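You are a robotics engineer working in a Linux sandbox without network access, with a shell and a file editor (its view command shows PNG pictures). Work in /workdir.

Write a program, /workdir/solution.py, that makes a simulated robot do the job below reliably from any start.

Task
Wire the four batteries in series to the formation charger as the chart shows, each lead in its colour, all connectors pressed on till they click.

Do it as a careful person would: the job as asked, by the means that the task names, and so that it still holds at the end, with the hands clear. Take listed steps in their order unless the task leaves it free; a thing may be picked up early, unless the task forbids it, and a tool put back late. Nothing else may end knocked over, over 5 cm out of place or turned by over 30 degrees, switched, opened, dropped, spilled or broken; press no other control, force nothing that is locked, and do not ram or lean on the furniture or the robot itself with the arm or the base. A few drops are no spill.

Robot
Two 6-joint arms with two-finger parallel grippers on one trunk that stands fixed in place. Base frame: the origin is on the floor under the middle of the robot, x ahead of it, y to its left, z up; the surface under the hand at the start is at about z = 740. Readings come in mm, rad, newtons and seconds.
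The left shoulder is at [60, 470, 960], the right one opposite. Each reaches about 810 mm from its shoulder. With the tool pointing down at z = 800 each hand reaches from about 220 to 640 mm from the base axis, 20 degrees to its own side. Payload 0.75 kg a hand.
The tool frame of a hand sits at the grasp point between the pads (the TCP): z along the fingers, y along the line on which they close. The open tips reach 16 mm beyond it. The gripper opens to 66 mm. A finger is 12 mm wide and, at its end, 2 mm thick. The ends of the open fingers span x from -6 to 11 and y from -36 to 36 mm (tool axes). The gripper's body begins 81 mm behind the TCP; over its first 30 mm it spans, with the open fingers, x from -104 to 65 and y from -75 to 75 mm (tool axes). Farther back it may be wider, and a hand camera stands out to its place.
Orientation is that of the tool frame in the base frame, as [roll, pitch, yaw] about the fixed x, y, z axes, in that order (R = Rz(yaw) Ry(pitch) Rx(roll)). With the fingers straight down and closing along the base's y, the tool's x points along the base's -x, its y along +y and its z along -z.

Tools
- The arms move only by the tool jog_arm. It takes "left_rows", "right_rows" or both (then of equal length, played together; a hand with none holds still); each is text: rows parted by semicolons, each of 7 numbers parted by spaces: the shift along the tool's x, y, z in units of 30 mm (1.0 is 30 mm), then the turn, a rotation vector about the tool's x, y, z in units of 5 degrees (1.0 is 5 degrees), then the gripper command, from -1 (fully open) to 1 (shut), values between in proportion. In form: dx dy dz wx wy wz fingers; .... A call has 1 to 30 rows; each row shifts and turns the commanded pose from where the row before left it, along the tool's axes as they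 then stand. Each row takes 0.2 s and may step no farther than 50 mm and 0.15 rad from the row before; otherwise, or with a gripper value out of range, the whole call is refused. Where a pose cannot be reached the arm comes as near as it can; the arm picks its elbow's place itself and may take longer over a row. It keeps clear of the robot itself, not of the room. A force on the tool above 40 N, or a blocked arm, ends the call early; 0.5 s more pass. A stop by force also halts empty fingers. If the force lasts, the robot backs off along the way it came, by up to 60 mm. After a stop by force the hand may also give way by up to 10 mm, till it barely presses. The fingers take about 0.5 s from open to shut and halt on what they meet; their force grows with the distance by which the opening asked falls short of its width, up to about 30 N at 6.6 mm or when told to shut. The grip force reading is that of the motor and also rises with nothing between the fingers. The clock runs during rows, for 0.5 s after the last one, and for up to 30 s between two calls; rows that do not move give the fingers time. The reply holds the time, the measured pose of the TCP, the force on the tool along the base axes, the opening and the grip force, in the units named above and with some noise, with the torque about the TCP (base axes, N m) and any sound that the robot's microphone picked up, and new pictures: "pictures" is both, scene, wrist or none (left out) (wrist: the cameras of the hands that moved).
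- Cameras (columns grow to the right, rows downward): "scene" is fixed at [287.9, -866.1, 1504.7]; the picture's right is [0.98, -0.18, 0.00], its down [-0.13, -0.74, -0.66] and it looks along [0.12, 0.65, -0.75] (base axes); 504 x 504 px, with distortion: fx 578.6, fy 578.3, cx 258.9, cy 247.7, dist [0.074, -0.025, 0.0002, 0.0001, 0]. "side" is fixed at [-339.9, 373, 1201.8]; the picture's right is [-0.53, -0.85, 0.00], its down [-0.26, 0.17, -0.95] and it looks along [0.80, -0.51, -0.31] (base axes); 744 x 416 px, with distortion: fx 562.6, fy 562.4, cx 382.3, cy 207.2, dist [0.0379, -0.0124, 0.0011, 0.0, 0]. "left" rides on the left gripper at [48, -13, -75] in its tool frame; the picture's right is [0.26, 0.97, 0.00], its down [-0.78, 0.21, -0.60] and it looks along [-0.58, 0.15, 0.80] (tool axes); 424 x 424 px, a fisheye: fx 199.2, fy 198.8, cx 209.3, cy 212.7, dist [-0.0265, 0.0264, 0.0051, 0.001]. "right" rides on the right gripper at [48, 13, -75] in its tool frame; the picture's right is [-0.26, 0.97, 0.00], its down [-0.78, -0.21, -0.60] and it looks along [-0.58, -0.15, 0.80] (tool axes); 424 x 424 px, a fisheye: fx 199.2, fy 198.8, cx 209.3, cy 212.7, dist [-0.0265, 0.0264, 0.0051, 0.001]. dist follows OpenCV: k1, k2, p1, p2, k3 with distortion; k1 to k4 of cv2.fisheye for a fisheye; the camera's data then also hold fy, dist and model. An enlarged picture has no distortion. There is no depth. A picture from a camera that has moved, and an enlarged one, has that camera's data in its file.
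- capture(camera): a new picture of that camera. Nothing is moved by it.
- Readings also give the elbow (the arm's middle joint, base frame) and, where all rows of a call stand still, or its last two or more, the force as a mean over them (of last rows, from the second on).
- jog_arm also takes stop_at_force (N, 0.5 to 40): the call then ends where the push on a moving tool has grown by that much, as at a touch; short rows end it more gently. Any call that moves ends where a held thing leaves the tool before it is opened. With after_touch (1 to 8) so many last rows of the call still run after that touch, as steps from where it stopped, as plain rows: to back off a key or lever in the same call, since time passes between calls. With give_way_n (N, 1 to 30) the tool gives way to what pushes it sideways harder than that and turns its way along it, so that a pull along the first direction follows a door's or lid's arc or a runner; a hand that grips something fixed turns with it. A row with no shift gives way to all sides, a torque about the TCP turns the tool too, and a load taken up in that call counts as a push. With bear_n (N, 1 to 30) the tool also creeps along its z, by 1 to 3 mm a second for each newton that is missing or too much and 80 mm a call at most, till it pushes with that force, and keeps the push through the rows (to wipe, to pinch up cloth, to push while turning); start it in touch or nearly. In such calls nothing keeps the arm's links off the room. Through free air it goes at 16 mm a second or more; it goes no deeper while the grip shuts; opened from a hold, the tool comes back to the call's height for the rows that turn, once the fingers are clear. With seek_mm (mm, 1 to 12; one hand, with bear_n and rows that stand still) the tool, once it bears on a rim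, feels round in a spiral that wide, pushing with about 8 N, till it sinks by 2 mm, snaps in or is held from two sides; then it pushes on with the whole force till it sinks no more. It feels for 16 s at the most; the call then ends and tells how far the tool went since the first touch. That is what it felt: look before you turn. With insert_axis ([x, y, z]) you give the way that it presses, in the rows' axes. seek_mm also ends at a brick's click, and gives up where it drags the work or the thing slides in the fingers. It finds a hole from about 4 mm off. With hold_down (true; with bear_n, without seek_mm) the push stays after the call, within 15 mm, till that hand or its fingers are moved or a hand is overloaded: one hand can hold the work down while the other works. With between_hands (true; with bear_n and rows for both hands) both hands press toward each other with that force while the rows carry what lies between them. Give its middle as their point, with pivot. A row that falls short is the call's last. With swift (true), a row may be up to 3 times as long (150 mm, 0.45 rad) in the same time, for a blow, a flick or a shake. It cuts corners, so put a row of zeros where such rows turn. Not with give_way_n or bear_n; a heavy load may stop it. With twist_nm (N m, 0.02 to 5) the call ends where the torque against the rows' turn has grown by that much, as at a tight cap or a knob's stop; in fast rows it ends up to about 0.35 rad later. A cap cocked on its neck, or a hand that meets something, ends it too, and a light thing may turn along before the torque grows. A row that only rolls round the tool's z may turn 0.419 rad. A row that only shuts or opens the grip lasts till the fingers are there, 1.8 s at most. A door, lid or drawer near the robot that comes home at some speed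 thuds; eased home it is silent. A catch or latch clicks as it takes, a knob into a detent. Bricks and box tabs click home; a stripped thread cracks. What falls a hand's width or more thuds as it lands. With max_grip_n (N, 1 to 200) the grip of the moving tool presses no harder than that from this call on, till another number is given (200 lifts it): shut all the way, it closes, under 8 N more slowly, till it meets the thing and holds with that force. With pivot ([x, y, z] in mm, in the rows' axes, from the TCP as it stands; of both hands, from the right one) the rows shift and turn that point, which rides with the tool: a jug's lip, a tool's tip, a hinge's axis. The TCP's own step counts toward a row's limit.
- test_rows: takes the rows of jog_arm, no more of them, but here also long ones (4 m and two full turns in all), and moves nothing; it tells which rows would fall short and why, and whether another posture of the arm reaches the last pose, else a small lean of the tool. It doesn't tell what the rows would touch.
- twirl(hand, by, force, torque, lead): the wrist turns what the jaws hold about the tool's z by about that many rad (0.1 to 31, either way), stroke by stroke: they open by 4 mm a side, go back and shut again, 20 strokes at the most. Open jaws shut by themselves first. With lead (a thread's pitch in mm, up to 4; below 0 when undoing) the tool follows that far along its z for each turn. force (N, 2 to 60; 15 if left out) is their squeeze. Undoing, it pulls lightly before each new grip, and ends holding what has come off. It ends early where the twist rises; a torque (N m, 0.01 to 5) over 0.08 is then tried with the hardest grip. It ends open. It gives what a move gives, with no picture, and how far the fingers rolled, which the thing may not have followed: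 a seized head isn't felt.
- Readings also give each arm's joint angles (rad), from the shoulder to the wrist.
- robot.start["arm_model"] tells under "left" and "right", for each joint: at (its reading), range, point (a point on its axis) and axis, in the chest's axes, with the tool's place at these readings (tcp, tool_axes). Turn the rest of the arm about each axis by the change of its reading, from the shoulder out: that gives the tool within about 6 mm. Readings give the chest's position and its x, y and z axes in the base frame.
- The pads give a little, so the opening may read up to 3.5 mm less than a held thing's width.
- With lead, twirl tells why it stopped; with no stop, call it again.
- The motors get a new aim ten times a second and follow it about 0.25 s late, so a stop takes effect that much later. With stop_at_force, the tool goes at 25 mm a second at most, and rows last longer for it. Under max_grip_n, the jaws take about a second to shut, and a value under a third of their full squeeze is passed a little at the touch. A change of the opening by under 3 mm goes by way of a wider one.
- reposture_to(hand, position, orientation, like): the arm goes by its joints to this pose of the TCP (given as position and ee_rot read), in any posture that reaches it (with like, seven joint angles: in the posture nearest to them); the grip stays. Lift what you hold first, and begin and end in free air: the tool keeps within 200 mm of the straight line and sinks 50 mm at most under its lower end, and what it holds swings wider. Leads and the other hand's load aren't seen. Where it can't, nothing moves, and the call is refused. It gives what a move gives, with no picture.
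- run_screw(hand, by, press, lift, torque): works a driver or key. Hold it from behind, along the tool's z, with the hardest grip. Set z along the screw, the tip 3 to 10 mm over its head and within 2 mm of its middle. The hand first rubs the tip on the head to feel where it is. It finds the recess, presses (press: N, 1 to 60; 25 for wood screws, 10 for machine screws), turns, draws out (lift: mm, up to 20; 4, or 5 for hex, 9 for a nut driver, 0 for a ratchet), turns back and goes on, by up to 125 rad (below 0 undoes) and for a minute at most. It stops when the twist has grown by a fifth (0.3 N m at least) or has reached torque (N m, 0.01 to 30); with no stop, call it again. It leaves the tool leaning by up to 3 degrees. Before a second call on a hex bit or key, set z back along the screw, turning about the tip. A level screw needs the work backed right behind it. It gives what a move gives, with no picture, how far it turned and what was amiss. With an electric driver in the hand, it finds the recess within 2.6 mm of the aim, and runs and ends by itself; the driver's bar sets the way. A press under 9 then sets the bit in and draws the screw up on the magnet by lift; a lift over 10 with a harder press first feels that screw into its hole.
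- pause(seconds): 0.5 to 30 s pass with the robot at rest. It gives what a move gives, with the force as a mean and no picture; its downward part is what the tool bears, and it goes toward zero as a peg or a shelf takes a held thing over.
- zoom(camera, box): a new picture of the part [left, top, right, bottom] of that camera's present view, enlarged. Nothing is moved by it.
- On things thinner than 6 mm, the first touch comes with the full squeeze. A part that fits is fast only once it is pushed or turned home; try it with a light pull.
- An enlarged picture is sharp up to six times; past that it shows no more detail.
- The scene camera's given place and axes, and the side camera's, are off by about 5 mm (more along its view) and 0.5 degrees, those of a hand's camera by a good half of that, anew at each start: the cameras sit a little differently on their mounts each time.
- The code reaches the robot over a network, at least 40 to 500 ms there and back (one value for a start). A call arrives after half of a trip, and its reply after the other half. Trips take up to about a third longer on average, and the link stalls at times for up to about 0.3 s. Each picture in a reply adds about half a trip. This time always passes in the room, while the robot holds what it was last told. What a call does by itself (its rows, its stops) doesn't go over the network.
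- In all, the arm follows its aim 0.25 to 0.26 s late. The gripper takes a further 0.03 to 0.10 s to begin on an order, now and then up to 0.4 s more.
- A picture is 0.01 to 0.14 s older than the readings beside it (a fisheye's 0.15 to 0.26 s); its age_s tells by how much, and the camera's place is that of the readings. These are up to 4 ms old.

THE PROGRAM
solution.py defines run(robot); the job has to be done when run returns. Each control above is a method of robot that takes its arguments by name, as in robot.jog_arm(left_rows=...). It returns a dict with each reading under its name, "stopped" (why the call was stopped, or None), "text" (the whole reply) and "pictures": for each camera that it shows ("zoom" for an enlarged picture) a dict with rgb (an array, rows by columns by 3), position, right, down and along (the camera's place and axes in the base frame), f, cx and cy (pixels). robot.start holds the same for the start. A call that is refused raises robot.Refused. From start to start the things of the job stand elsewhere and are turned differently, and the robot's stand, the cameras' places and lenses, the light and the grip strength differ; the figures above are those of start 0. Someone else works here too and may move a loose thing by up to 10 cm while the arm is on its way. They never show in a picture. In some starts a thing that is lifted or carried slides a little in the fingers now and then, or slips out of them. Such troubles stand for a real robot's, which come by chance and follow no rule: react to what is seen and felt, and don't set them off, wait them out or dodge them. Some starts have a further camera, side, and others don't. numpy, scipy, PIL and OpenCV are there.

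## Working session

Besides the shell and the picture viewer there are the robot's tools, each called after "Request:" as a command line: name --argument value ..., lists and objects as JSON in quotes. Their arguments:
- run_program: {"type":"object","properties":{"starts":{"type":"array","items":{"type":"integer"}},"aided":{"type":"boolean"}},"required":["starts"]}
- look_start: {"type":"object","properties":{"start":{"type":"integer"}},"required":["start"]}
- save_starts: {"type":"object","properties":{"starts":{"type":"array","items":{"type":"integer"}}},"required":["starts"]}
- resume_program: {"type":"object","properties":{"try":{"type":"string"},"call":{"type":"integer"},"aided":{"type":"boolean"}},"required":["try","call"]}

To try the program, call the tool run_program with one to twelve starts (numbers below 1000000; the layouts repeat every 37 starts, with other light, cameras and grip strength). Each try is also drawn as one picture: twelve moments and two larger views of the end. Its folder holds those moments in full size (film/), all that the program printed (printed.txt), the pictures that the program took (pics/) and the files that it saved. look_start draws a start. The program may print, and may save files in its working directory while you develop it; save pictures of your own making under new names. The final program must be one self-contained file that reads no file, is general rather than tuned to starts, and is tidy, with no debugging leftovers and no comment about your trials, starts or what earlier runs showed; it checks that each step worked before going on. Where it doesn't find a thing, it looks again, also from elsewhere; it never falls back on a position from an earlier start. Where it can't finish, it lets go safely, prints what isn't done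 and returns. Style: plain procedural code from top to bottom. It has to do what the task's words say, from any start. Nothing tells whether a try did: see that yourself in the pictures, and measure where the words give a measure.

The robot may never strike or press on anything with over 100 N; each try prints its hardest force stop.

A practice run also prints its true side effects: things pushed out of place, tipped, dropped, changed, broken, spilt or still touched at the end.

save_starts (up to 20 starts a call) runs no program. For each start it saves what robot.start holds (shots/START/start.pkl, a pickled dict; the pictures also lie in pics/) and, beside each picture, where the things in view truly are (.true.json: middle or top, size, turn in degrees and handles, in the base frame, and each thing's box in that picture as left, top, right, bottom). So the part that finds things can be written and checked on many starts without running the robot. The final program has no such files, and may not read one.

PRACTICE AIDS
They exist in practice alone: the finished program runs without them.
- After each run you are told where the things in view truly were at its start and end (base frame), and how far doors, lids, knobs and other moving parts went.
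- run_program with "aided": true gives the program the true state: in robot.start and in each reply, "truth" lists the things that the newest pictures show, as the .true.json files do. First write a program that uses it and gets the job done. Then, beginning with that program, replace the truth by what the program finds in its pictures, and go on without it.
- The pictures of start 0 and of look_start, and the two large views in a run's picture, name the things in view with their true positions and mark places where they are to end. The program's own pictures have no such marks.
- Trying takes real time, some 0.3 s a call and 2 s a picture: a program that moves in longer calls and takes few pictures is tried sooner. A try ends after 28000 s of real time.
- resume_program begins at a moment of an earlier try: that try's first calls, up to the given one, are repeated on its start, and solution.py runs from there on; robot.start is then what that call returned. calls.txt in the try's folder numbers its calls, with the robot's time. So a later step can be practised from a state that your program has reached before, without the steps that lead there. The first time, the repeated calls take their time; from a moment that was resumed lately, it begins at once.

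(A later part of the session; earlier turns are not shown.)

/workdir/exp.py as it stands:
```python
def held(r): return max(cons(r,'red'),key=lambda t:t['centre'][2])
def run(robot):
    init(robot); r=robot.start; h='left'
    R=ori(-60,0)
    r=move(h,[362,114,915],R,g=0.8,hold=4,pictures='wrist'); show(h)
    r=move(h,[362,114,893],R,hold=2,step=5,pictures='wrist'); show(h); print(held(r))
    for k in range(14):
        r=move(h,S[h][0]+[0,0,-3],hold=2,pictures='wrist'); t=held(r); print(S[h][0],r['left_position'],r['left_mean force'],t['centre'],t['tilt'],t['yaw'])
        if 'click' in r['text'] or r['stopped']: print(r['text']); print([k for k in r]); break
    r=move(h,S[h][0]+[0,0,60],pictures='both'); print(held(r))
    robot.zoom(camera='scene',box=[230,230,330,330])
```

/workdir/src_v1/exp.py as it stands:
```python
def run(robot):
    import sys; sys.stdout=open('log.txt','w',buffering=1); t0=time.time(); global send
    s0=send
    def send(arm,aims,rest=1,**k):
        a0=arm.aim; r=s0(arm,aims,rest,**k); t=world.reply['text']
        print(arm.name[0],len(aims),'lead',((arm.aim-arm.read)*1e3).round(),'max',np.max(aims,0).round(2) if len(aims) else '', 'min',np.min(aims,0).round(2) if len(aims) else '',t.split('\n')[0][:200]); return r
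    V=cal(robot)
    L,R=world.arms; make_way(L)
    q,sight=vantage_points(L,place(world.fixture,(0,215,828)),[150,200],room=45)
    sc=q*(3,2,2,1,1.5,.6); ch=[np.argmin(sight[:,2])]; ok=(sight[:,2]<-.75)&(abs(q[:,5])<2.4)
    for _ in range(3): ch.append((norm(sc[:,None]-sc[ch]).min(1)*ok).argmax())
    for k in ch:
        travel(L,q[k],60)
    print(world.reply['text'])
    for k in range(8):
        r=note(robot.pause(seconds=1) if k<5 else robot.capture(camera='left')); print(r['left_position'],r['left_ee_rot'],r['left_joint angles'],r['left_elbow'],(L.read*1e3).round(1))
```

```bash
cd /workdir; cat src/e_act.py; cat src/exp.py
```

```text
# ---------------------------------------------------------------- handling

def holds(arm):
    return abs(world.reply[arm.name + '_width'] - 2 * RADIUS + 1) < 2.2


def centred(held):
    """A connector's pose in the tool's frame, as the shut fingers leave it."""
    axis = held[:3, 2]
    R = Rotation.from_rotvec(np.cross(axis, unit(axis * (1, 0, 1)))).as_matrix() @ held[:3, :3]
    pinched = place(held, (0, 0, (PINCH - held[:3, 3]) @ axis))
    return pose(pinched * (1, 0, 1) - R[:, 2] * ((PINCH - held[:3, 3]) @ axis), R)


def pick(arm, connector, grasp):
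    """Takes a connector and lifts it; gives its pose in the tool's frame, or None."""
    goal = connector.pose @ grasp
    stand_off = next((T for T in (shifted(goal @ pose((0, 0, -50)), rise * UP) for rise in (30, 15)) if slack(arm, solve(arm, T)) > 0), goal @ pose((0, 0, -50)))
    world.failed_grasps.append(goal)
    arm.opening = PICK_OPENING
    if not (travel(arm, solve(arm, stand_off), 25) and glide(arm, goal @ pose((0, 0, -50))) and glide(arm, goal @ pose((0, 0, -27)), rest=2)):
        return None
    seen = last_look(arm, connector)
    if seen is not None:
        goal = seen @ grasp
        settle(arm, goal @ pose((0, 0, -22)), PINCH, 1.0)
        glide(arm, goal @ pose((0, 0, -3)), 6)
        if norm(tool(arm)[:3, 3] - goal[:3, 3]) < 8 and settle(arm, goal, PINCH, 0.6) < 2:
            grip(arm, 0, 5)
            held = centred(inverse(tool(arm)) @ seen)
            if holds(arm) and glide(arm, shifted(tool(arm), 30 * UP), 8) and holds(arm):
                world.failed_grasps.pop()
                return held
    let_go(arm)
    return None


def let_go(arm):
    """Opens the fingers and draws the hand back."""
    grip(arm, PICK_OPENING, 4)
    start = tool(arm)
    for back, rise in ((50, 0), (35, 10), (20, 25), (0, 40)):
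        if glide(arm, shifted(start @ pose((0, 0, -back)), rise * UP), 10):
            break
    glide(arm, shifted(tool(arm), 30 * UP), 20)


def reach_with(arm, q, point, target):
    """Sets the first three of these joint angles so that a point of the tool comes to `target`."""
    q = q.copy()
    for _ in range(8):
        at = place(forward(arm, q), point)
        J = (place(forward(arm, q[:, None] + 1e-4 * np.eye(6)[:3]), point) - at[:, None]) / 1e-4
        step = np.linalg.solve(J @ np.swapaxes(J, 1, 2) + 50 * np.eye(3), J @ (target - at)[..., None])[..., 0]
        q[:, :3] = np.clip(q[:, :3] + np.clip(step, -0.3, 0.3), (JOINT_LOW + arm.offset)[:3], (JOINT_HIGH + arm.offset)[:3])
    return q


def load_clearance(arm, q, held, post=None):
    """The least gap between the room and the arm with the connector that it holds."""
    T = forward(arm, q)
    points = place(T @ held, [(0, 0, 6), (0, 0, 27)])
    load = np.minimum(room_distance(points, post), loose_distance(points)).min(-1) - 12
    return np.minimum(np.minimum(body_clearance(arm, q, post) - 4, finger_clearance(T, 2 * RADIUS, post)), load)


def carry(arm, held, goal, anchor, post=None, via=None):
    """Takes the held connector to the tool pose `goal`, low, clear of everything and within its cable's length of `anchor`."""
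    ends = np.array([joints(arm), solve(arm, goal)])
    point, part = place(held, (0, 0, HEIGHT / 2)), np.linspace(0, 1, 41)
    a, b = place(forward(arm, ends), point)
    paths = [(0.0, np.vstack([ends[:1], straight(arm, goal)]))] if via is None else []
    for height in (0, 800, 872, 886, 905, 930, 960):
        for penalty, detour in [(0.5, [])] if via is None else [(0.5, [via]), (3.5, [(via + b) / 2]), (6.5, [])]:
            corners = np.array([a] + [np.append(p[:2], max(height, min(a[2], b[2]), p[2] * (p is a or p is b))) for p in [a] + detour + [b]] + [b])
            marks = np.concatenate([[0], np.linspace(0.2, 0.85, len(corners) - 2), [1]])
            line = np.column_stack([np.interp(part, marks, column) for column in corners.T])
            for window in ((0.2, 0.85), (0.1, 0.5), (0.5, 0.85)):
                q = ends[0] + ramp(part, *window)[:, None] * (ends[1] - ends[0])
                q = np.vstack([reach_with(arm, q, point, line)[:-1], ends[1:]])
                paths.append((penalty + 0.03 * (line[:, 2].max() - max(a[2], b[2])), q))
    best = None
    for cost, q in paths:
        if slack(arm, q).min() > -0.08 and abs(np.diff(q, axis=0)).max() < 0.5 and (best is None or cost < best[0]):
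            gaps, line = load_clearance(arm, q, held, post), place(forward(arm, q), point)
            needed = np.minimum(12, np.minimum(gaps[0] + 0.15 * norm(line - a), gaps[-1] + 0.15 * norm(line - b)))
            stretch = cable_needed(anchor, line) if anchor is not None else np.zeros(1)
            cost += 2 * max((needed - gaps).max(), 0) + 0.5 * max(stretch.max() - max(stretch[0], stretch[-1], CABLE_LENGTH - 10), 0)
            if best is None or cost < best[0]:
                best = cost, q, gaps.min() - min(gaps[0], gaps[-1], 2)
    return best is not None and best[2] > -2 and follow(arm, best[1], 18.0, rest=2) and holds(arm)


def show_pose(arm, held, anchor, goal):
    """A tool pose, if possible on the way to `goal`, at which the hand's camera sees bare table behind the held connector."""
    now, point = tool(arm), place(held, (0, 0, HEIGHT / 2))
    here = place(now, point)
    x, y, z, pitch, roll, yaw = combinations(*[[0, -30, 30, -70, 70, -120, 120]] * 2, [790, 830, 880], [0, -0.4, 0.4], [0, -0.4, 0.4], [0, -0.7, 0.7])
    R, spots = turn(2, yaw) @ now[:3, :3] @ turn(1, pitch) @ turn(0, roll), np.column_stack([here[0] + x, here[1] + y, z])
    T = pose(spots - R @ point, R)
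    cameras, q = place(T, arm.mount[:3, 3]), solve(arm, T)
    stretch = np.maximum(cable_needed(anchor, spots) - max(CABLE_LENGTH - 15, cable_needed(anchor, here[None])[0]), 0)
    cost = 0.002 * (norm(spots - here) + norm(spots - goal)) + 0.25 * (abs(pitch) + abs(roll) + abs(yaw)) + 0.04 * stretch
    others = np.vstack([np.zeros((1, 3))] + [np.vstack([other.middle, *([] if other.cable is None else other.cable)]) for other in world.loose])
    for across in np.array([(0, 0, 0), (22, 0, 8), (-22, 0, -8), (0, 16, 0), (0, -16, 0)]):
        way = unit(place(T, point + across) - cameras)
        ground = cameras + way * ((TABLE + 5 - cameras[:, 2]) / np.minimum(way[:, 2], -1e-3))[:, None]
        local = place(inverse(world.fixture), ground)[:, :2]
        bare = np.isinf(fixture_range(cameras, way)) & np.all((local > BENCH[0]) & (local < (220, BENCH[1][1])), -1)
        cost += 0.6 * ~bare + 0.12 * (cKDTree(others).query(ground)[0] < 18)
    cost[slack(arm, q) < 0.05] = np.inf
    chosen = np.argsort(cost)[:400]
    cost = cost[chosen] + shortfall(np.nan_to_num(load_clearance(arm, q[chosen], held)), 14, 7)
    return T[chosen[cost.argmin()]] if np.isfinite(cost.min()) else now


def right_up(arm, held, anchor):
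    """Turns the held connector between the fingers by standing it up over its rim; gives its new pose in the tool's frame, or None."""
    lean, level = grasp_of(held)
    pinch = place(held, (0, 0, level))
    for plan in righting_plans(arm, held, anchor)[:4]:
        def stage(askew, lift=0.0):
            return on_rim(held, plan.spot + lift * UP, plan.heading, plan.tilt, askew)

        if carry(arm, held, stage(plan.askew, 20), anchor):
            glide(arm, stage(plan.askew, 8), 6)
            settle(arm, stage(plan.askew, 4), pinch, 1.0)
            glide(arm, stage(plan.askew), 3, force=RIGHTING_FORCE)
            follow(arm, solve(arm, stage(np.linspace(plan.askew, -0.12, 10)[1:])), 2.5, force=RIGHTING_FORCE)
            glide(arm, shifted(tool(arm), 25 * UP), 8)
            return pose(pinch, turn(1, np.sign(lean) * plan.askew)) @ pose(-pinch) @ held if holds(arm) else None
        if not holds(arm):
            break
    return None


def lower_on_post(arm, post, heading, held):
    """Lowers the held connector till the post is in its mouth, feeling for it a little to either side; gives the tool's pose on the seat."""
    mouth, closing = held[:3, 3], tool(arm)[:3, 1]
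    across = unit(np.cross(closing, UP))
    for ahead, aside in ((0, 0), (2.7, 0), (-2.7, 0), (5.4, 0), (-5.4, 0), (0, 2.5), (0, -2.5)):
        seated = shifted(seat_pose(post, heading), ahead * across + aside * closing) @ inverse(held)
        over = shifted(seated, (POST_TOP - SEAT) * UP)
        creep(arm, shifted(over, 7 * UP), mouth)
        settle(arm, shifted(over, 3.5 * UP), mouth, 0.6)
        for force in (0, 3):
            creep(arm, shifted(over, -5 * UP), mouth, force)
            if place(tool(arm), mouth)[2] < POST_TOP - 4:
                return seated
        glide(arm, shifted(tool(arm), 9 * UP), 4)
        if not holds(arm):
            break
    return None


def bear_down(arm, seated, forces):
    """Presses harder and harder till a click is heard or the tool sinks under its pose `seated`; tells whether it clicked."""
    clicks = world.clicks
    for force in forces:
        depth = tool(arm)[2, 3] - seated[2, 3]
        if world.clicks > clicks or depth < -5:
            break
        if not follow(arm, [solve(arm, shifted(seated, (depth - 0.5) * UP))], rest=2, force=force):
            break
    follow(arm, [joints(arm)], force=0)
    return world.clicks > clicks


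def press_top(arm, post):
    """Presses a connector that sits loose on its post home with the shut fingertips; tells whether it clicked."""
    G = grasp_pose(0, np.radians([0, 12, -12, 24, -24]), HEIGHT + 3.5)
    cost, q = seat_costs(arm, post, G)
    kind, heading = np.unravel_index((cost + 0.1 * np.nan_to_num(abs(q - joints(arm)).max(-1))).argmin(), cost.shape)
    seated, clicked = seat_pose(post, HEADINGS[heading]) @ G[kind], False
    arm.opening = 0
    if np.isfinite(cost.min()) and travel(arm, solve(arm, shifted(seated, 35 * UP)), 20):
        glide(arm, shifted(seated, 20 * UP), 8)
        settle(arm, shifted(seated, 14 * UP), PINCH, 1.0)
        glide(arm, shifted(seated, 2 * UP), 3, force=2)
        clicked = bear_down(arm, seated, (7, 12, 17, 22, 27, 31))
        glide(arm, shifted(tool(arm), 45 * UP), 12)
    return clicked


def set_down(arm, held, anchor):
    """Puts the held connector on the table where there is room, and lets go."""
    for goal in resting_poses(arm, held, anchor)[:5] if holds(arm) else ():
        if carry(arm, held, shifted(goal, 18 * UP), anchor):
            glide(arm, shifted(goal, 4 * UP), 6)
            creep(arm, goal, PINCH)
            world.set_down.append(place(goal @ held, (0, 0, HEIGHT / 2)))
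            break
    let_go(arm)


def plug(arm, held, link, post, anchor):
    """Plugs the held connector on `post`, righting it first if need be; its lead's other end is at `anchor`."""
    second = any(name in world.plugged for name in link.posts)
    top = place(seat_pose(post, 0), (0, 0, 35))
    for _ in range(5):
        carry(arm, held, show_pose(arm, held, anchor, top), anchor)
        if not holds(arm):
            break
        held = look_in_hand(arm, link.colour, held)
        cost, q = (value[0] for value in seat_costs(arm, post, inverse(held)[None]))
        cost = cost + boot_costs(link, post, None if second else anchor) + 0.05 * np.nan_to_num(abs(q[:, 5] - joints(arm)[5]))
        if cost.min() > 2.4 and 0.7 < abs(grasp_of(held)[0]) < 2.1:
            righted = right_up(arm, held, anchor)
            if righted is not None:
                held = righted
                continue
        heading = HEADINGS[cost.argmin()]
        via = top + 75 * world.fixture[:3, :3] @ turn(2, link.outward)[:, 0] if second else None
        hover = seat_pose(post, heading, POST_TOP + 16) @ inverse(held)
        if np.isinf(cost.min()) or not carry(arm, held, hover, anchor if second else None, post, via):
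            break
        seated = lower_on_post(arm, post, heading, held)
        if seated is not None:
            clicked = bear_down(arm, seated, (6, 10, 14, 18))
            world.plugged[post] = Record(colour=link.colour, pose=seat_pose(post, heading), middle=place(seat_pose(post, 0), (0, 0, HEIGHT / 2)))
            let_go(arm)
            if not (clicked or press_top(arm, post) or press_top(arm, post)):
                del world.plugged[post]
            return
    set_down(arm, held, anchor)
FIXT={}
_run=run
TRUTH={}
def fmt(x):
    if isinstance(x,np.ndarray) and x.shape==(4,4): return 'T'+str(x[:3,3].round(1))
    if isinstance(x,Record): return getattr(x,'name',None) or (desc(x.pose) if hasattr(x,'pose') else '')
    if isinstance(x,(list,tuple)): return ''
    return str(x)
def loc(p): return place(inverse(world.fixture),p)
def desc(T):
    m=loc(place(T,(0,0,16.5)))
    return f"({m[0]:.1f},{m[1]:.1f},{m[2]:.1f}) tilt {np.degrees(np.arccos(np.clip(T[2,2],-1,1))):.0f} top@{np.degrees(np.arctan2(T[1,2],T[0,2])):.0f} boot@{np.degrees(np.arctan2(T[1,0],T[0,0])):.0f}/{np.degrees(np.arcsin(T[2,0])):.0f}"
def gdesc(G):
    H=inverse(G); p=place(G,PINCH); z=G[:3,2]
    return f"lean {np.degrees(np.arctan2(G[2,0],-G[2,2])):.0f} s {p[2]:.1f} off {np.hypot(*p[:2]):.1f} around {np.degrees(np.arctan2(-G[0,1],G[1,1])):.0f}"
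def truth(p):
    if not TRUTH.get('t'): return ''
    o=np.append(np.round((world.fixture[:2,3]-(25,0))/50)*50+(25,0),0)
    t=min(TRUTH['t'],key=lambda t:norm(t['centre']-o-loc(p)))
    return f"| true {t['centre']-o} err {(loc(p)-(t['centre']-o)).round(1)} tilt {t['tilt']} yaw {t['yaw']}"
def log(*a): print(f"[{world.reply['time']:.0f}s #{NC[0]}]",*a)
NC=[0]; SAVED=[]
def hook(name,after):
    f=globals()[name]
    def g(*a,**k):
        t0=time.process_time(); r=f(*a,**k); dt=time.process_time()-t0
        m=after(r,*a,**k)
        if m is not None: log(name,m,f'cpu {dt:.0f}' if dt>4 else '')
        return r
    globals()[name]=g
def keep(tag,*x):
    m=world.matches; world.matches=[]; o=[a.optics for a in world.arms]
    for a in world.arms: a.optics=a.optics and Record(**{**vars(slim(a.optics)),'rgb':np.zeros((424,424,0))})
    save(f'{NC[0]:04d}_{tag}.pkl',*x,TRUTH.get('t')); world.matches=m
    for a,v in zip(world.arms,o): a.optics=v
LAST={}
def slim(v):
    w=Record(**vars(v))
    for k in('maps','hand','reach','bare','gaps'): vars(w).pop(k,None)
    return w
def a_obs(r,col):
    return col+''.join(f"\n      {c.colour[:3]} {desc(c.pose)} flaw {c.flaw:.2f} -> {None if c.partner is None else loc(c.partner.middle).round()}" for c in world.loose)
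hook('observe',a_obs)
def a_find(r,views,col): keep('find_'+col,[slim(v) for v in views])
hook('pair_up',a_find)
hook('trace_cables',lambda r,v,c,e:str([[round(float(r[k][0]),1) for k in p] for p in sorted(pairings(list(range(len(e)))),key=lambda p:sum(r[k][0] for k in p))[:2]]))
hook('rate_options',lambda r,l,c:'; '.join(f"{o.cost:.2f}+{o.drag:.2f} {o.arm.name} {loc(o.connector.middle)[:2].round()} {o.post} {gdesc(o.grasp)}" for o in r[:1]))
def a_insp(r,arm,t,*a): LAST['insp']=r
hook('inspect',a_insp)
def a_ex(r,arm,c):
    keep('exam',[slim(v) for v in LAST['insp']],c.colour,c.middle); return f"{r} {desc(c.pose)} flaw {c.flaw:.2f} {truth(c.middle)}"
hook('examine',a_ex)
def a_cu(r,*a): LAST['cu']=r
hook('close_up',a_cu)
def a_ll(r,arm,c):
    keep('last',slim(LAST['cu']),c.colour,c.pose); return 'gone' if r is None else f"{(place(r,(0,0,16.5))-c.middle).round(1)}"
hook('last_look',a_ll)
hook('grip',lambda r,arm,o,*a:f"{o} -> {r}" if o==0 else None)
hook('pick',lambda r,arm,c,g:'FAILED' if r is None else gdesc(inverse(r))+f" q {joints(arm).round(2)}")
def a_ih(r,arm,col,h):
    LAST['held']=r; keep('hand',slim(LAST['cu']),col,h,r); T=tool(arm)@r
    return f"{gdesc(inverse(r))} mouth moved {(r[:3,3]-h[:3,3]).round(1)} now {desc(T)} {truth(place(T,(0,0,16.5)))}"
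hook('look_in_hand',a_ih)
hook('carry',lambda r,arm,h,*a:None if r else f"FAILED w {world.reply[arm.name+'_width']}")
TR=[]
def traced(name):
    f=globals()[name]
    def g(arm,*a):
        global send
        s0=send; L=[]; post=a[0] if isinstance(a[0],str) else LAST.get('post'); LAST['post']=post; held=LAST['held']
        def send(arm,aims,rest=1):
            r=s0(arm,aims,rest); e=loc((tool(arm)@held)[:3,3] if name!='press_top' else place(tool(arm),(2.9,0,16)))-(*POSTS[post],0); f=world.reply.get(arm.name+'_mean force')
            L.append(f"({e[0]:.1f},{e[1]:.1f},{e[2]:.1f}"+(f"|{f[2]:.0f}" if f is not None else '')+f"{'*' if world.reply.get('heard') else ''})"); return r
        pre=''
        if name=='lower_on_post':
            T=tool(arm)@held; m=place(T,(0,0,16.5))
            if TRUTH.get('t'): close_up(arm,m,32)
            pre=f"q {joints(arm).round(2)} {desc(T)} {truth(m)}\n      "
        try: r=f(arm,*a)
        finally: send=s0
        log(name,post,'OK' if r is not None and r is not False else 'FAILED',pre+''.join(L)); return r
    globals()[name]=g
for n in('lower_on_post','bear_down','press_top'): traced(n)
hook('righting_plans',lambda r,*a:f"{r[0].cost:.2f} at {loc(r[0].spot).round()} heading {np.degrees(r[0].heading):.0f} tilt {np.degrees(r[0].tilt):.0f} askew {np.degrees(r[0].askew):.0f}" if r else 'NONE')
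hook('right_up',lambda r,*a:'FAILED' if r is None else gdesc(inverse(r)))
hook('resume',lambda r,arm:LAST.get('text') if world.matches else None)
FOL=[]
_send=send
def send(arm,aims,rest=1):
    r=_send(arm,aims,rest)
    if len(aims)>4: FOL.append((arm.name,joints(arm),arm.aim-arm.read,arm.way,r))
    if len(aims): LAST['text']=f"lead {((arm.aim-arm.read)*1e3).round()} max {np.max(aims,0).round(2)} min {np.min(aims,0).round(2)} "+world.reply['text'].split('\n')[0][:300]
    return r
hook('set_down',lambda r,*a:'done')
hook('travel',lambda r,*a:None if r else 'FAILED')
hook('find_chart',lambda r,*a:f"{loc(world.chart[:3,3]).round()} {world.chart_width} fixture {world.fixture[:2,3].round(1)} res {np.mean([norm(m.miss).mean() for m in world.matches]):.2f} n {len(world.matches)}")
class Rb:
    def __init__(s,robot): s.robot=robot; s.start=robot.start
    def __getattr__(s,k):
        if k=='Refused': return s.robot.Refused
        def f(**kw):
            r=getattr(s.robot,k)(**kw); NC[0]+=1
            if r.get('truth') and r.get('pictures'): TRUTH['t']=[t for t in r['truth'] if 'connector' in t['name']] or TRUTH.get('t')
            if world.reply and (r.get('stopped') or (r.get('heard') and 'snap' not in str(r['heard']))): log('!!',k,r.get('stopped'),r.get('heard'))
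            return r
        return f
def run(robot):
    import sys,traceback; sys.stdout=open('log.txt','w',buffering=1)
    try: _run(Rb(robot))
    except Exception: print(traceback.format_exc())
    pickle.dump(FOL,open('fol.pkl','wb')); log('END cpu',round(time.process_time()))

def _run(robot):
    global RIGHTING_FORCE
    V=cal(robot); n=startno()
    for v in V: aim_view(v); classify(v)
    find_chart(V+survey(LOOKOUTS['strips']))
    for k,(link,arm) in enumerate(((LINKS[2],world.arms[1]),(LINKS[4],world.arms[0]))):
        C=observe(link.colour); kinds=grasps(); keepk=(kinds.level==TOP_PINCH)&(abs(abs(kinds.lean)-.77)<.2); kinds.cost=np.where(keepk,kinds.cost,np.inf)
        C=sorted([c for c in C if c.pose[2,2]>.9],key=lambda c:pick_costs(arm,c,kinds)[0].min()+.002*norm(c.middle-world.fixture[:3,3])+.002*norm(c.partner.middle-world.fixture[:3,3]))
        if not C or not examine(arm,C[0]): continue
        c=C[0]; cost=pick_costs(arm,c,kinds)[0]; held=pick(arm,c,kinds.poses[np.unravel_index(cost.argmin(),cost.shape)])
        if held is None: continue
        world.loose=[o for o in world.loose if o is not c]; anchor=c.partner.middle
        RIGHTING_FORCE=(4,8)[n%2]
        for trial in range(2):
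            carry(arm,held,show_pose(arm,held,anchor,c.middle),anchor); held=look_in_hand(arm,link.colour,held)
            lean,level=grasp_of(held); askew=np.radians((34,44,54)[(n//2+trial)%3]); here=place(tool(arm)@held,(0,0,16.5)); P=[]
            tilt=lean-np.sign(lean)*askew
            for cost,spot in ([(.002*norm(s-anchor),s) for s in place(world.fixture,FLATS)] if trial else open_spots(here,anchor,6)):
                t,q=posture_cost(arm,on_rim(held,spot,HEADINGS,tilt+0*HEADINGS,askew+0*HEADINGS),25*UP); t=t+cost+.3*np.nan_to_num(abs(q[:,5]-joints(arm)[5]))
                P.append(Record(cost=t.min(),spot=spot,heading=HEADINGS[t.argmin()],tilt=tilt,askew=askew))
            P.sort(key=lambda p:p.cost); globals()['righting_plans']=lambda *a:P[:1]
            log('PIVOT',link.colour,'top' if trial else 'table','force',RIGHTING_FORCE,'askew',np.degrees(askew).round(),f'cost {P[0].cost:.1f}',loc(P[0].spot).round())
            if np.isinf(P[0].cost): continue
            new=right_up(arm,held,anchor)
            if new is None: break
            held=new; T=tool(arm)@held; close_up(arm,place(T,(0,0,16.5)),32); log('AFTER',desc(T),truth(place(T,(0,0,16.5))))
        post=min(link.posts,key=lambda p:seat_costs(arm,p,inverse(held)[None])[0].min())
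        plug(arm,held,link,post,anchor)
```

```bash
cd /workdir; cat src/d_plan.py; cat src/f_job.py src/z_run.py src/dev.py
```

```text
# ---------------------------------------------------------------- planning

def sweep_distance(points):
    """How far points, given in the tool's frame, are from the room that the fingers sweep as they shut on a connector."""
    depth, x, y = 16 - points[..., 2], points[..., 0], abs(points[..., 1])
    out = np.stack([-depth, 0.95 * np.maximum(-2.2 - 0.32 * depth - x, x - 8 - 0.18 * depth),
                    np.maximum(RADIUS + 0.08 * depth - y, 0.93 * (y - PICK_OPENING / 2 - 2.3 - 0.38 * depth))], -1)
    return norm(np.maximum(out, 0)) + np.minimum(out.max(-1), 0)


def boot_gap(G):
    """The gap between the fingers and the boot, for tool poses in a connector's frame."""
    return sweep_distance(place(inverse(G), [(x, 0, BOOT_LEVEL) for x in (12, 16, 20)])).min(-1) - BOOT_RADIUS


def grasp_pose(around, lean, level):
    """The tool's pose in a connector's frame: the fingers close across it at this level, and lean from its axis."""
    R = turn(2, around) @ turn(1, lean) @ DOWN
    return pose(np.asarray(level)[..., None] * UP - R @ PINCH, R)


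def grasps():
    """All grasps, by their turn about the connector and by their kind, what each costs by itself and what righting it would cost."""
    leans = np.radians([12, 24, 35, 44, 51, 57, 63, 70, 80, 90, 100, 112, 125, 140, 160])
    lean, level = combinations(np.concatenate([[0], leans, -leans, [np.pi]]), [5.5, 8, 11, 14, TOP_PINCH])
    G = grasp_pose(HEADINGS[:, None], lean, level)
    cost = shortfall(boot_gap(G), 4.0, 0.3) * np.where(level == TOP_PINCH, 0.3, 1) + 0.2 * np.minimum((level - 11) / 5, 1.8) ** 2
    free = np.min([boot_gap(grasp_pose(HEADINGS[:, None], np.clip(lean, -most, most), level)) for most in (0.7, 1.0, 1.3)], axis=0) > 0.3
    righting = np.where(free & (abs(lean) < 2.0) & (level > 7), 1.8 + 1.5 * ramp(abs(lean), 1.2, 2.0) ** 2, np.inf)
    return Record(poses=G, lean=lean, level=level, cost=cost, righting=righting, direct=abs(lean) < 1.25)


def grasp_of(held):
    """The lean and the level of the grasp on a connector with this pose in the tool's frame."""
    return np.arctan2(held[0, 2], -held[2, 2]), (PINCH - held[:3, 3]) @ held[:3, 2]


def shortfall(gap, ample, least):
    """No cost for an ample gap, a cost of 1 for the least one, and no way with less."""
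    return np.where(gap >= least, ramp(gap, ample, least) ** 2, np.inf)


def posture_cost(arm, T, way_off, post=None, spare=None):
    """What it costs to hold the tool at these poses and to leave them along these shifts."""
    shape, T, way_off = T.shape[:-2], T.reshape(-1, 4, 4), np.broadcast_to(way_off, T.shape[:-2] + (3,)).reshape(-1, 3)
    q, off = solve(arm, T), solve(arm, shifted(T, way_off))
    cost = 0.6 * shortfall(np.minimum(slack(arm, q), slack(arm, off) + 0.04), 0.25, 0.03) + 0.1 * q[:, 3] ** 2
    cost[~(abs(q - off).max(1) < 0.9)] = np.inf
    for test in (lambda good: shortfall(body_clearance(arm, q[good], post, spare), 16, 4),
                 lambda good: shortfall(finger_clearance(T[good], PICK_OPENING, post, spare), 4.5, 0.6),
                 lambda good: shortfall(body_clearance(arm, off[good], post, spare), 12, 4)):
        good = np.isfinite(cost)
        if good.any():
            cost[good] += test(good)
    return cost.reshape(shape), q.reshape(shape + (6,))


def pick_costs(arm, connector, kinds):
    """What each grasp costs on a connector where it is, and the joint angles for it."""
    T = connector.pose @ kinds.poses
    cost, q = np.where(T[..., 2, 2] < -0.45, kinds.cost, np.inf), np.zeros(T.shape[:2] + (6,))
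    cost[place(T, finger_points(PICK_OPENING)[[1, 5, 61, 65]])[..., 2].min(-1) < TABLE + 0.6] = np.inf
    good = np.isfinite(cost)
    more, q[good] = posture_cost(arm, T[good], -50 * T[good][:, :3, 2], spare=connector)
    cost[good] += more
    good = np.isfinite(cost)
    cables = np.vstack([np.zeros((1, 3))] + [other.cable for other in world.loose if other.cable is not None])
    cables = cables[(norm(cables - connector.middle) < 70) & (norm(cables - connector.middle) > 13)]
    gap = sweep_distance(place(inverse(T[good]), cables)).min(-1, initial=99) - CABLE_RADIUS
    cost[good] += 1.3 * ramp(gap, 4, -2) ** 2
    for failed in world.failed_grasps:
        cost[good] += 0.8 * np.exp(-(norm(T[good][:, :3, 3] - failed[:3, 3]) / 15) ** 2 - (norm(T[good][:, :3, :3] - failed[:3, :3]).max(-1) / 0.4) ** 2)
    return cost, q


def seat_pose(post, heading, level=SEAT):
    """The pose of a connector on a post, or above it."""
    return world.fixture @ pose((*POSTS[post], level), turn(2, heading))


def seat_costs(arm, post, G):
    """What it costs to plug with these grasps, by grasp and by the boot's heading, and the joint angles for it."""
    cost, q = posture_cost(arm, seat_pose(post, HEADINGS) @ G[:, None], 30 * UP, post)
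    return cost + 0.3 * (np.arccos(np.clip(-G[:, 2, 2, None], -1, 1)) / 0.8) ** 2, q


def boot_costs(link, post, toward):
    """Prefers a boot that points off the batteries, and to the lead's other end while that lies on the table."""
    cost = 0.12 * (1 - np.cos(HEADINGS - link.outward))
    if toward is not None:
        way = place(inverse(world.fixture), toward)[:2] - POSTS[post]
        cost = cost + 0.25 * (1 - np.cos(HEADINGS - np.arctan2(way[1], way[0])))
    return cost


def best_grasp(kinds, picks, seats, boots, moving):
    """The least cost of picking a connector and then plugging it, righting it or moving it elsewhere, and the grasp for that."""
    (pick, pick_q), (seat, seat_q), count = picks, seats, len(HEADINGS)
    boot = boots[(np.arange(count) - np.arange(count)[:, None]) % count]
    roll = np.nan_to_num(abs(pick_q[:, kinds.direct, None, 5] - seat_q[..., 5]))
    then = np.minimum(kinds.righting + seat.min(), moving + 2 * np.isinf(seat.min()))
    then[:, kinds.direct] = np.minimum(then[:, kinds.direct], (seat + boot[:, None] + 0.05 * roll).min(2))
    index = np.unravel_index((pick + then).argmin(), pick.shape)
    return (pick + then)[index], kinds.poses[index]


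def cable_needed(anchor, points):
    """The length of the shortest line from `anchor` to each point that passes over the batteries and the charger."""
    line = anchor + np.linspace(0, 1, 30)[:, None] * (points[:, None] - anchor)
    local, ground = place(inverse(world.fixture), line), np.zeros(line.shape[:2])
    for low, high in BLOCKS:
        ground = np.maximum(ground, np.all((local[..., :2] > low[:2]) & (local[..., :2] < high[:2]), -1) * (high[2] + 4.0))
    line[..., 2] = np.maximum(line[..., 2], ground)
    return (norm(line - anchor) + norm(line - points[:, None])).max(1)


def bench_spots(step):
    """A grid of points at the height of a lying connector's middle."""
    x, y = (np.arange(low + 22, high - 22, step) for low, high in zip(*BENCH))
    return place(world.fixture, np.column_stack(combinations(x, y, [TABLE + RADIUS])))


def openness(spots, spare):
    """How much room there is round these spots on the table."""
    return np.minimum(room_distance(shifted_to(spots, 822), posts=False).clip(0, 80) * 0.5 + room_distance(shifted_to(spots, 770), posts=False).clip(0, 29)
                      + 0.3 * np.min([box_distance(place(inverse(world.fixture), spots), *block) for block in BLOCKS], axis=0).clip(0, 90),
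                      1.6 * loose_distance(spots, spare))


def landing(partner, post):
    """Where a lead's other end comes to lie when this one is carried to `post`."""
    top = place(seat_pose(post, 0), (0, 0, 45))
    way = partner + np.linspace(0, 1, 60)[:, None] * (shifted_to(top, partner[2]) - partner)
    return way[np.argmax(np.append(cable_needed(top, way)[:-1] < CABLE_LENGTH + 5, True))]


def open_spots(here, anchor, count):
    """Spots on the table with room round them, near `here` and within the cable's length of `anchor`, each with a cost."""
    spots = bench_spots(10)
    spots = spots[norm(spots - anchor) < CABLE_LENGTH + 100]
    stretch = np.maximum(cable_needed(anchor, spots) - CABLE_LENGTH + 5, 0)
    cost = 0.025 * (96 - openness(spots, None)) + 0.002 * norm(spots - here) + 0.06 * stretch
    for earlier in world.set_down:
        cost = cost + 0.5 * ramp(norm(spots - earlier), 50, 20)
    chosen = []
    for _ in range(count):
        chosen.append((cost.min(), shifted_to(spots[cost.argmin()], TABLE)))
        cost = cost + 100 * (norm(spots - spots[cost.argmin()]) < 28)
    return chosen


def on_rim(held, spot, heading, tilt, askew):
    """The tool's pose, tilted so, at which the held connector stands `askew` on the rim of its mouth, near `spot`."""
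    lean, level = grasp_of(held)
    rim = RADIUS * np.sign(lean)
    R = turn(2, heading) @ turn(1, tilt) @ DOWN
    pinch = (turn(2, heading) @ (turn(1, -np.sign(lean) * askew) @ (rim, 0, level) - (rim, 0, 0))[..., None])[..., 0]
    return pose(spot + pinch - R @ place(held, (0, 0, level)), R)


def righting_plans(arm, held, anchor):
    """Where and how the held connector can be turned between the fingers, by standing it up over its rim; the best ways first."""
    lean, level = grasp_of(held)
    here, plans = place(tool(arm) @ held, (0, 0, HEIGHT / 2)), []
    heading, askew = combinations(HEADINGS[::2], np.radians([24, 32, 40, 48]))
    tilt = lean - np.sign(lean) * askew
    turned = pose(place(held, (0, 0, level)), turn(1, np.sign(lean) * askew)) @ pose(-place(held, (0, 0, level))) @ held
    own = 1.5 * ramp(abs(tilt), 0.6, 1.3) ** 2 + ramp(askew, 0.55, 0.9) ** 2 + np.where(boot_gap(inverse(turned)) > -1.5, 0, np.inf)
    flats = [(2.0 + 0.002 * norm(spot - here), spot) for spot in place(world.fixture, FLATS) if norm(spot - anchor) < CABLE_LENGTH]
    for cost, spot in open_spots(here, anchor, 8) + flats:
        start, q = posture_cost(arm, on_rim(held, spot, heading, tilt, askew), 25 * UP)
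        end = posture_cost(arm, on_rim(held, spot, heading, tilt, 0 * askew), 25 * UP)[0]
        total = cost + own + (start + end) / 2 + 0.15 * np.nan_to_num(abs(q[:, 5] - joints(arm)[5]))
        plans += [Record(cost=total[k], spot=spot, heading=heading[k], tilt=tilt[k], askew=askew[k]) for k in np.argsort(total)[:2]]
    return sorted((plan for plan in plans if np.isfinite(plan.cost)), key=lambda plan: plan.cost)


def resting_poses(arm, held, anchor):
    """Tool poses at which the held connector is just over the table, upright or lying if it can be; the best first."""
    here, poses = place(tool(arm) @ held, (0, 0, HEIGHT / 2)), []
    heading, tilt = combinations(HEADINGS[::2], np.radians(np.arange(-50, 51, 10)))
    R = turn(2, heading) @ turn(1, tilt) @ DOWN
    rise = (R @ held[:3, 2])[:, 2]
    height = HEIGHT / 2 * abs(rise) + RADIUS * np.sqrt(1 - np.minimum(rise ** 2, 1)) + 2
    own = np.interp(rise, [-1, -0.75, -0.1, 0.1, 0.9, 0.99], [4, 1.2, 0.4, 0.4, 1, 0]) + 0.3 * tilt ** 2
    for cost, spot in open_spots(here, anchor, 5):
        T = pose(spot + height[:, None] * UP - R @ place(held, (0, 0, HEIGHT / 2)), R)
        total, q = posture_cost(arm, T, -50 * R[:, :, 2])
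        total = total + cost + own + 0.15 * np.nan_to_num(abs(q[:, 5] - joints(arm)[5]))
        poses += [(total[k], T[k]) for k in np.argsort(total)[:2] if np.isfinite(total[k])]
    return [T for _, T in sorted(poses, key=lambda item: item[0])]
# ---------------------------------------------------------------- the job

def count_loose(colour):
    return sum(post not in world.plugged for link in LINKS if link.colour == colour for post in link.posts)


def observe(colour):
    """Finds the loose connectors of a colour, and their cables; looks farther and again while some are missing."""
    near, views, found = ('right', 'left') if colour == 'black' else ('left', 'right'), [], []
    for targets in (LOOKOUTS[near[0]], LOOKOUTS['strips'], LOOKOUTS[near[1]]):
        views += survey(targets)
        found = find_connectors(views, colour, count_loose(colour))
        if len(found) == count_loose(colour):
            break
    world.loose = found
    for other in COLOURS:
        if other != colour and (other == 'black') == (colour == 'black'):
            world.loose = world.loose + find_connectors(views, other, count_loose(other))
    for name in {connector.colour for connector in world.loose}:
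        pair_up(views, name)
    return found


def pair_up(views, colour):
    """Gives each loose connector of a colour its lead's other end and the course of its cable."""
    ends = [connector for connector in world.loose if connector.colour == colour]
    ends += [world.plugged[post] for link in LINKS if link.colour == colour and not all(post in world.plugged for post in link.posts)
             for post in link.posts if post in world.plugged]
    cables = trace_cables(views, colour, ends) if len(ends) > 1 else {}
    for pair in min(pairings(list(range(len(ends)))), key=lambda pairs: sum(cables[pair][0] for pair in pairs)):
        cost, course = cables[pair]
        for one, other in (pair, pair[::-1]):
            ends[one].partner = ends[other]
            ends[one].cable = np.linspace(course[:-1], course[1:], 3, endpoint=False).reshape(-1, 3) if cost < 15 else None


def rate_options(link, connectors):
    """For each connector, free post and arm the cost of plugging, with the grasp for it; the best first."""
    posts, kinds, options = [post for post in link.posts if post not in world.plugged], grasps(), []
    for arm in world.arms:
        picks = [(connector, pick_costs(arm, connector, kinds)) for connector in connectors if norm(connector.middle - arm.shoulder) < 780]
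        for post in posts if picks else ():
            seats = seat_costs(arm, post, kinds.poses[0, kinds.direct])
            for connector, pick in picks:
                partner = connector.partner.middle if len(posts) == 2 and connector.partner is not None else None
                cost, grasp = best_grasp(kinds, pick, seats, boot_costs(link, post, partner), 5.0)
                options.append(Record(cost=cost, arm=arm, connector=connector, post=post, grasp=grasp,
                                      drag=0.0 if partner is None else drag_cost(connector, post)))
    return sorted(options, key=lambda option: min(option.cost, 12) + option.drag + 0.0001 * norm(option.connector.middle - option.arm.shoulder))


def drag_cost(connector, post):
    """The cost of dragging the lead's other end past other connectors to where it will lie, and of the want of room there."""
    spot, top = landing(connector.partner.middle, post), place(seat_pose(post, 0), (0, 0, 20))
    others = [other for other in world.loose if other is not connector and other is not connector.partner]
    passed = sum(rod_distance(other.middle, connector.partner.middle, spot, 0) < 35 for other in others)
    crowd = sum(ramp(norm(other.middle - spot), 80, 25) for other in others)
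    walls = np.min([box_distance(place(inverse(world.fixture), spot), *block) for block in BLOCKS])
    return 0.3 * passed + 0.7 * crowd + 2.5 * ramp(walls, 50, 0) ** 2 + 0.001 * norm(connector.middle - top)


def advance(link):
    """One step towards plugging a link: looks, then plugs a connector or lays one where it can be plugged from."""
    connectors = observe(link.colour)
    first = next((world.plugged[post] for post in link.posts if post in world.plugged), None)
    if first is not None:
        connectors = [connector for connector in connectors if connector.partner is first]
    if not connectors:
        return
    option = rate_options(link, connectors)[0]
    connector = option.connector
    if not examine(option.arm, connector):
        return
    option = rate_options(link, [connector])[0]
    make_way(option.arm)
    held = pick(option.arm, connector, option.grasp) if np.isfinite(option.cost) else None
    if held is not None:
        world.loose = [other for other in world.loose if other is not connector]
        plug(option.arm, held, link, option.post, connector.middle if connector.partner is None else connector.partner.middle)
def run(robot):
    world.robot, world.arms = robot, [new_arm(name, robot.start) for name in ('left', 'right')]
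    note(robot.start)
    for arm in world.arms:
        resume(arm)
        park(arm)
    first = find_fixture()
    views = []
    for arm in sorted(world.arms, key=lambda arm: arm is not first):
        make_way(arm)
        views += calibrate_arm(arm)
    for view in views:
        aim_view(view)
        classify(view)
    find_chart(views + survey(LOOKOUTS['strips']))
    for link in LINKS:
        for _ in range(9):
            if not all(post in world.plugged for post in link.posts):
                advance(link)
    for arm in world.arms:
        park(arm)
    print('plugged', list(world.plugged))
import os,re,pickle,time
np.set_printoptions(precision=2,suppress=True,linewidth=200)
def startno():
    m=re.search(r'start(\d+)',os.getcwd()); return int(m.group(1)) if m else 0
DOWN=np.diag([-1.,1,-1])
def ori(yaw,tilt,roll=0): return turn(2,np.radians(yaw))@turn(1,-np.radians(tilt))@turn(0,np.radians(roll))@DOWN
def boot(robot):
    world.robot=robot; world.arms=[new_arm(h,robot.start) for h in('left','right')]; world.matches=[]; world.fixture=None
    note(robot.start)
    for a in world.arms: resume(a)
def cons(r,col=''): return [t for t in r['truth'] if t['name'].endswith(col+' connector')]
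def cal(robot,which=('right','left')):
    boot(robot)
    for a in world.arms: park(a)
    first=find_fixture(); V=[]
    for a in sorted(world.arms,key=lambda a:a is not first):
        if a.name in which: V+=calibrate_arm(a)
        park(a)
    for a in world.arms: print(a.name,np.degrees(a.offset).round(1),a.mount_error[:3].round(1),[(len(m.marks),round(float(np.sqrt((m.miss**2).mean())),2)) for m in world.matches if m.view.arm is a])
    print('fixture',world.fixture[:2,3],np.degrees(world.fixture[1,0]).round(2),world.reply['time'])
    return V
def save(name,*x):
    w=dict(vars(world)); w['robot']=None; w['reply']={k:v for k,v in w['reply'].items() if k!='pictures'}
    pickle.dump((w,*x),open(name,'wb'))
def restore(name,robot=None):
    w,*x=pickle.load(open(name,'rb')); vars(world).update(w); world.robot=robot
    return x
```

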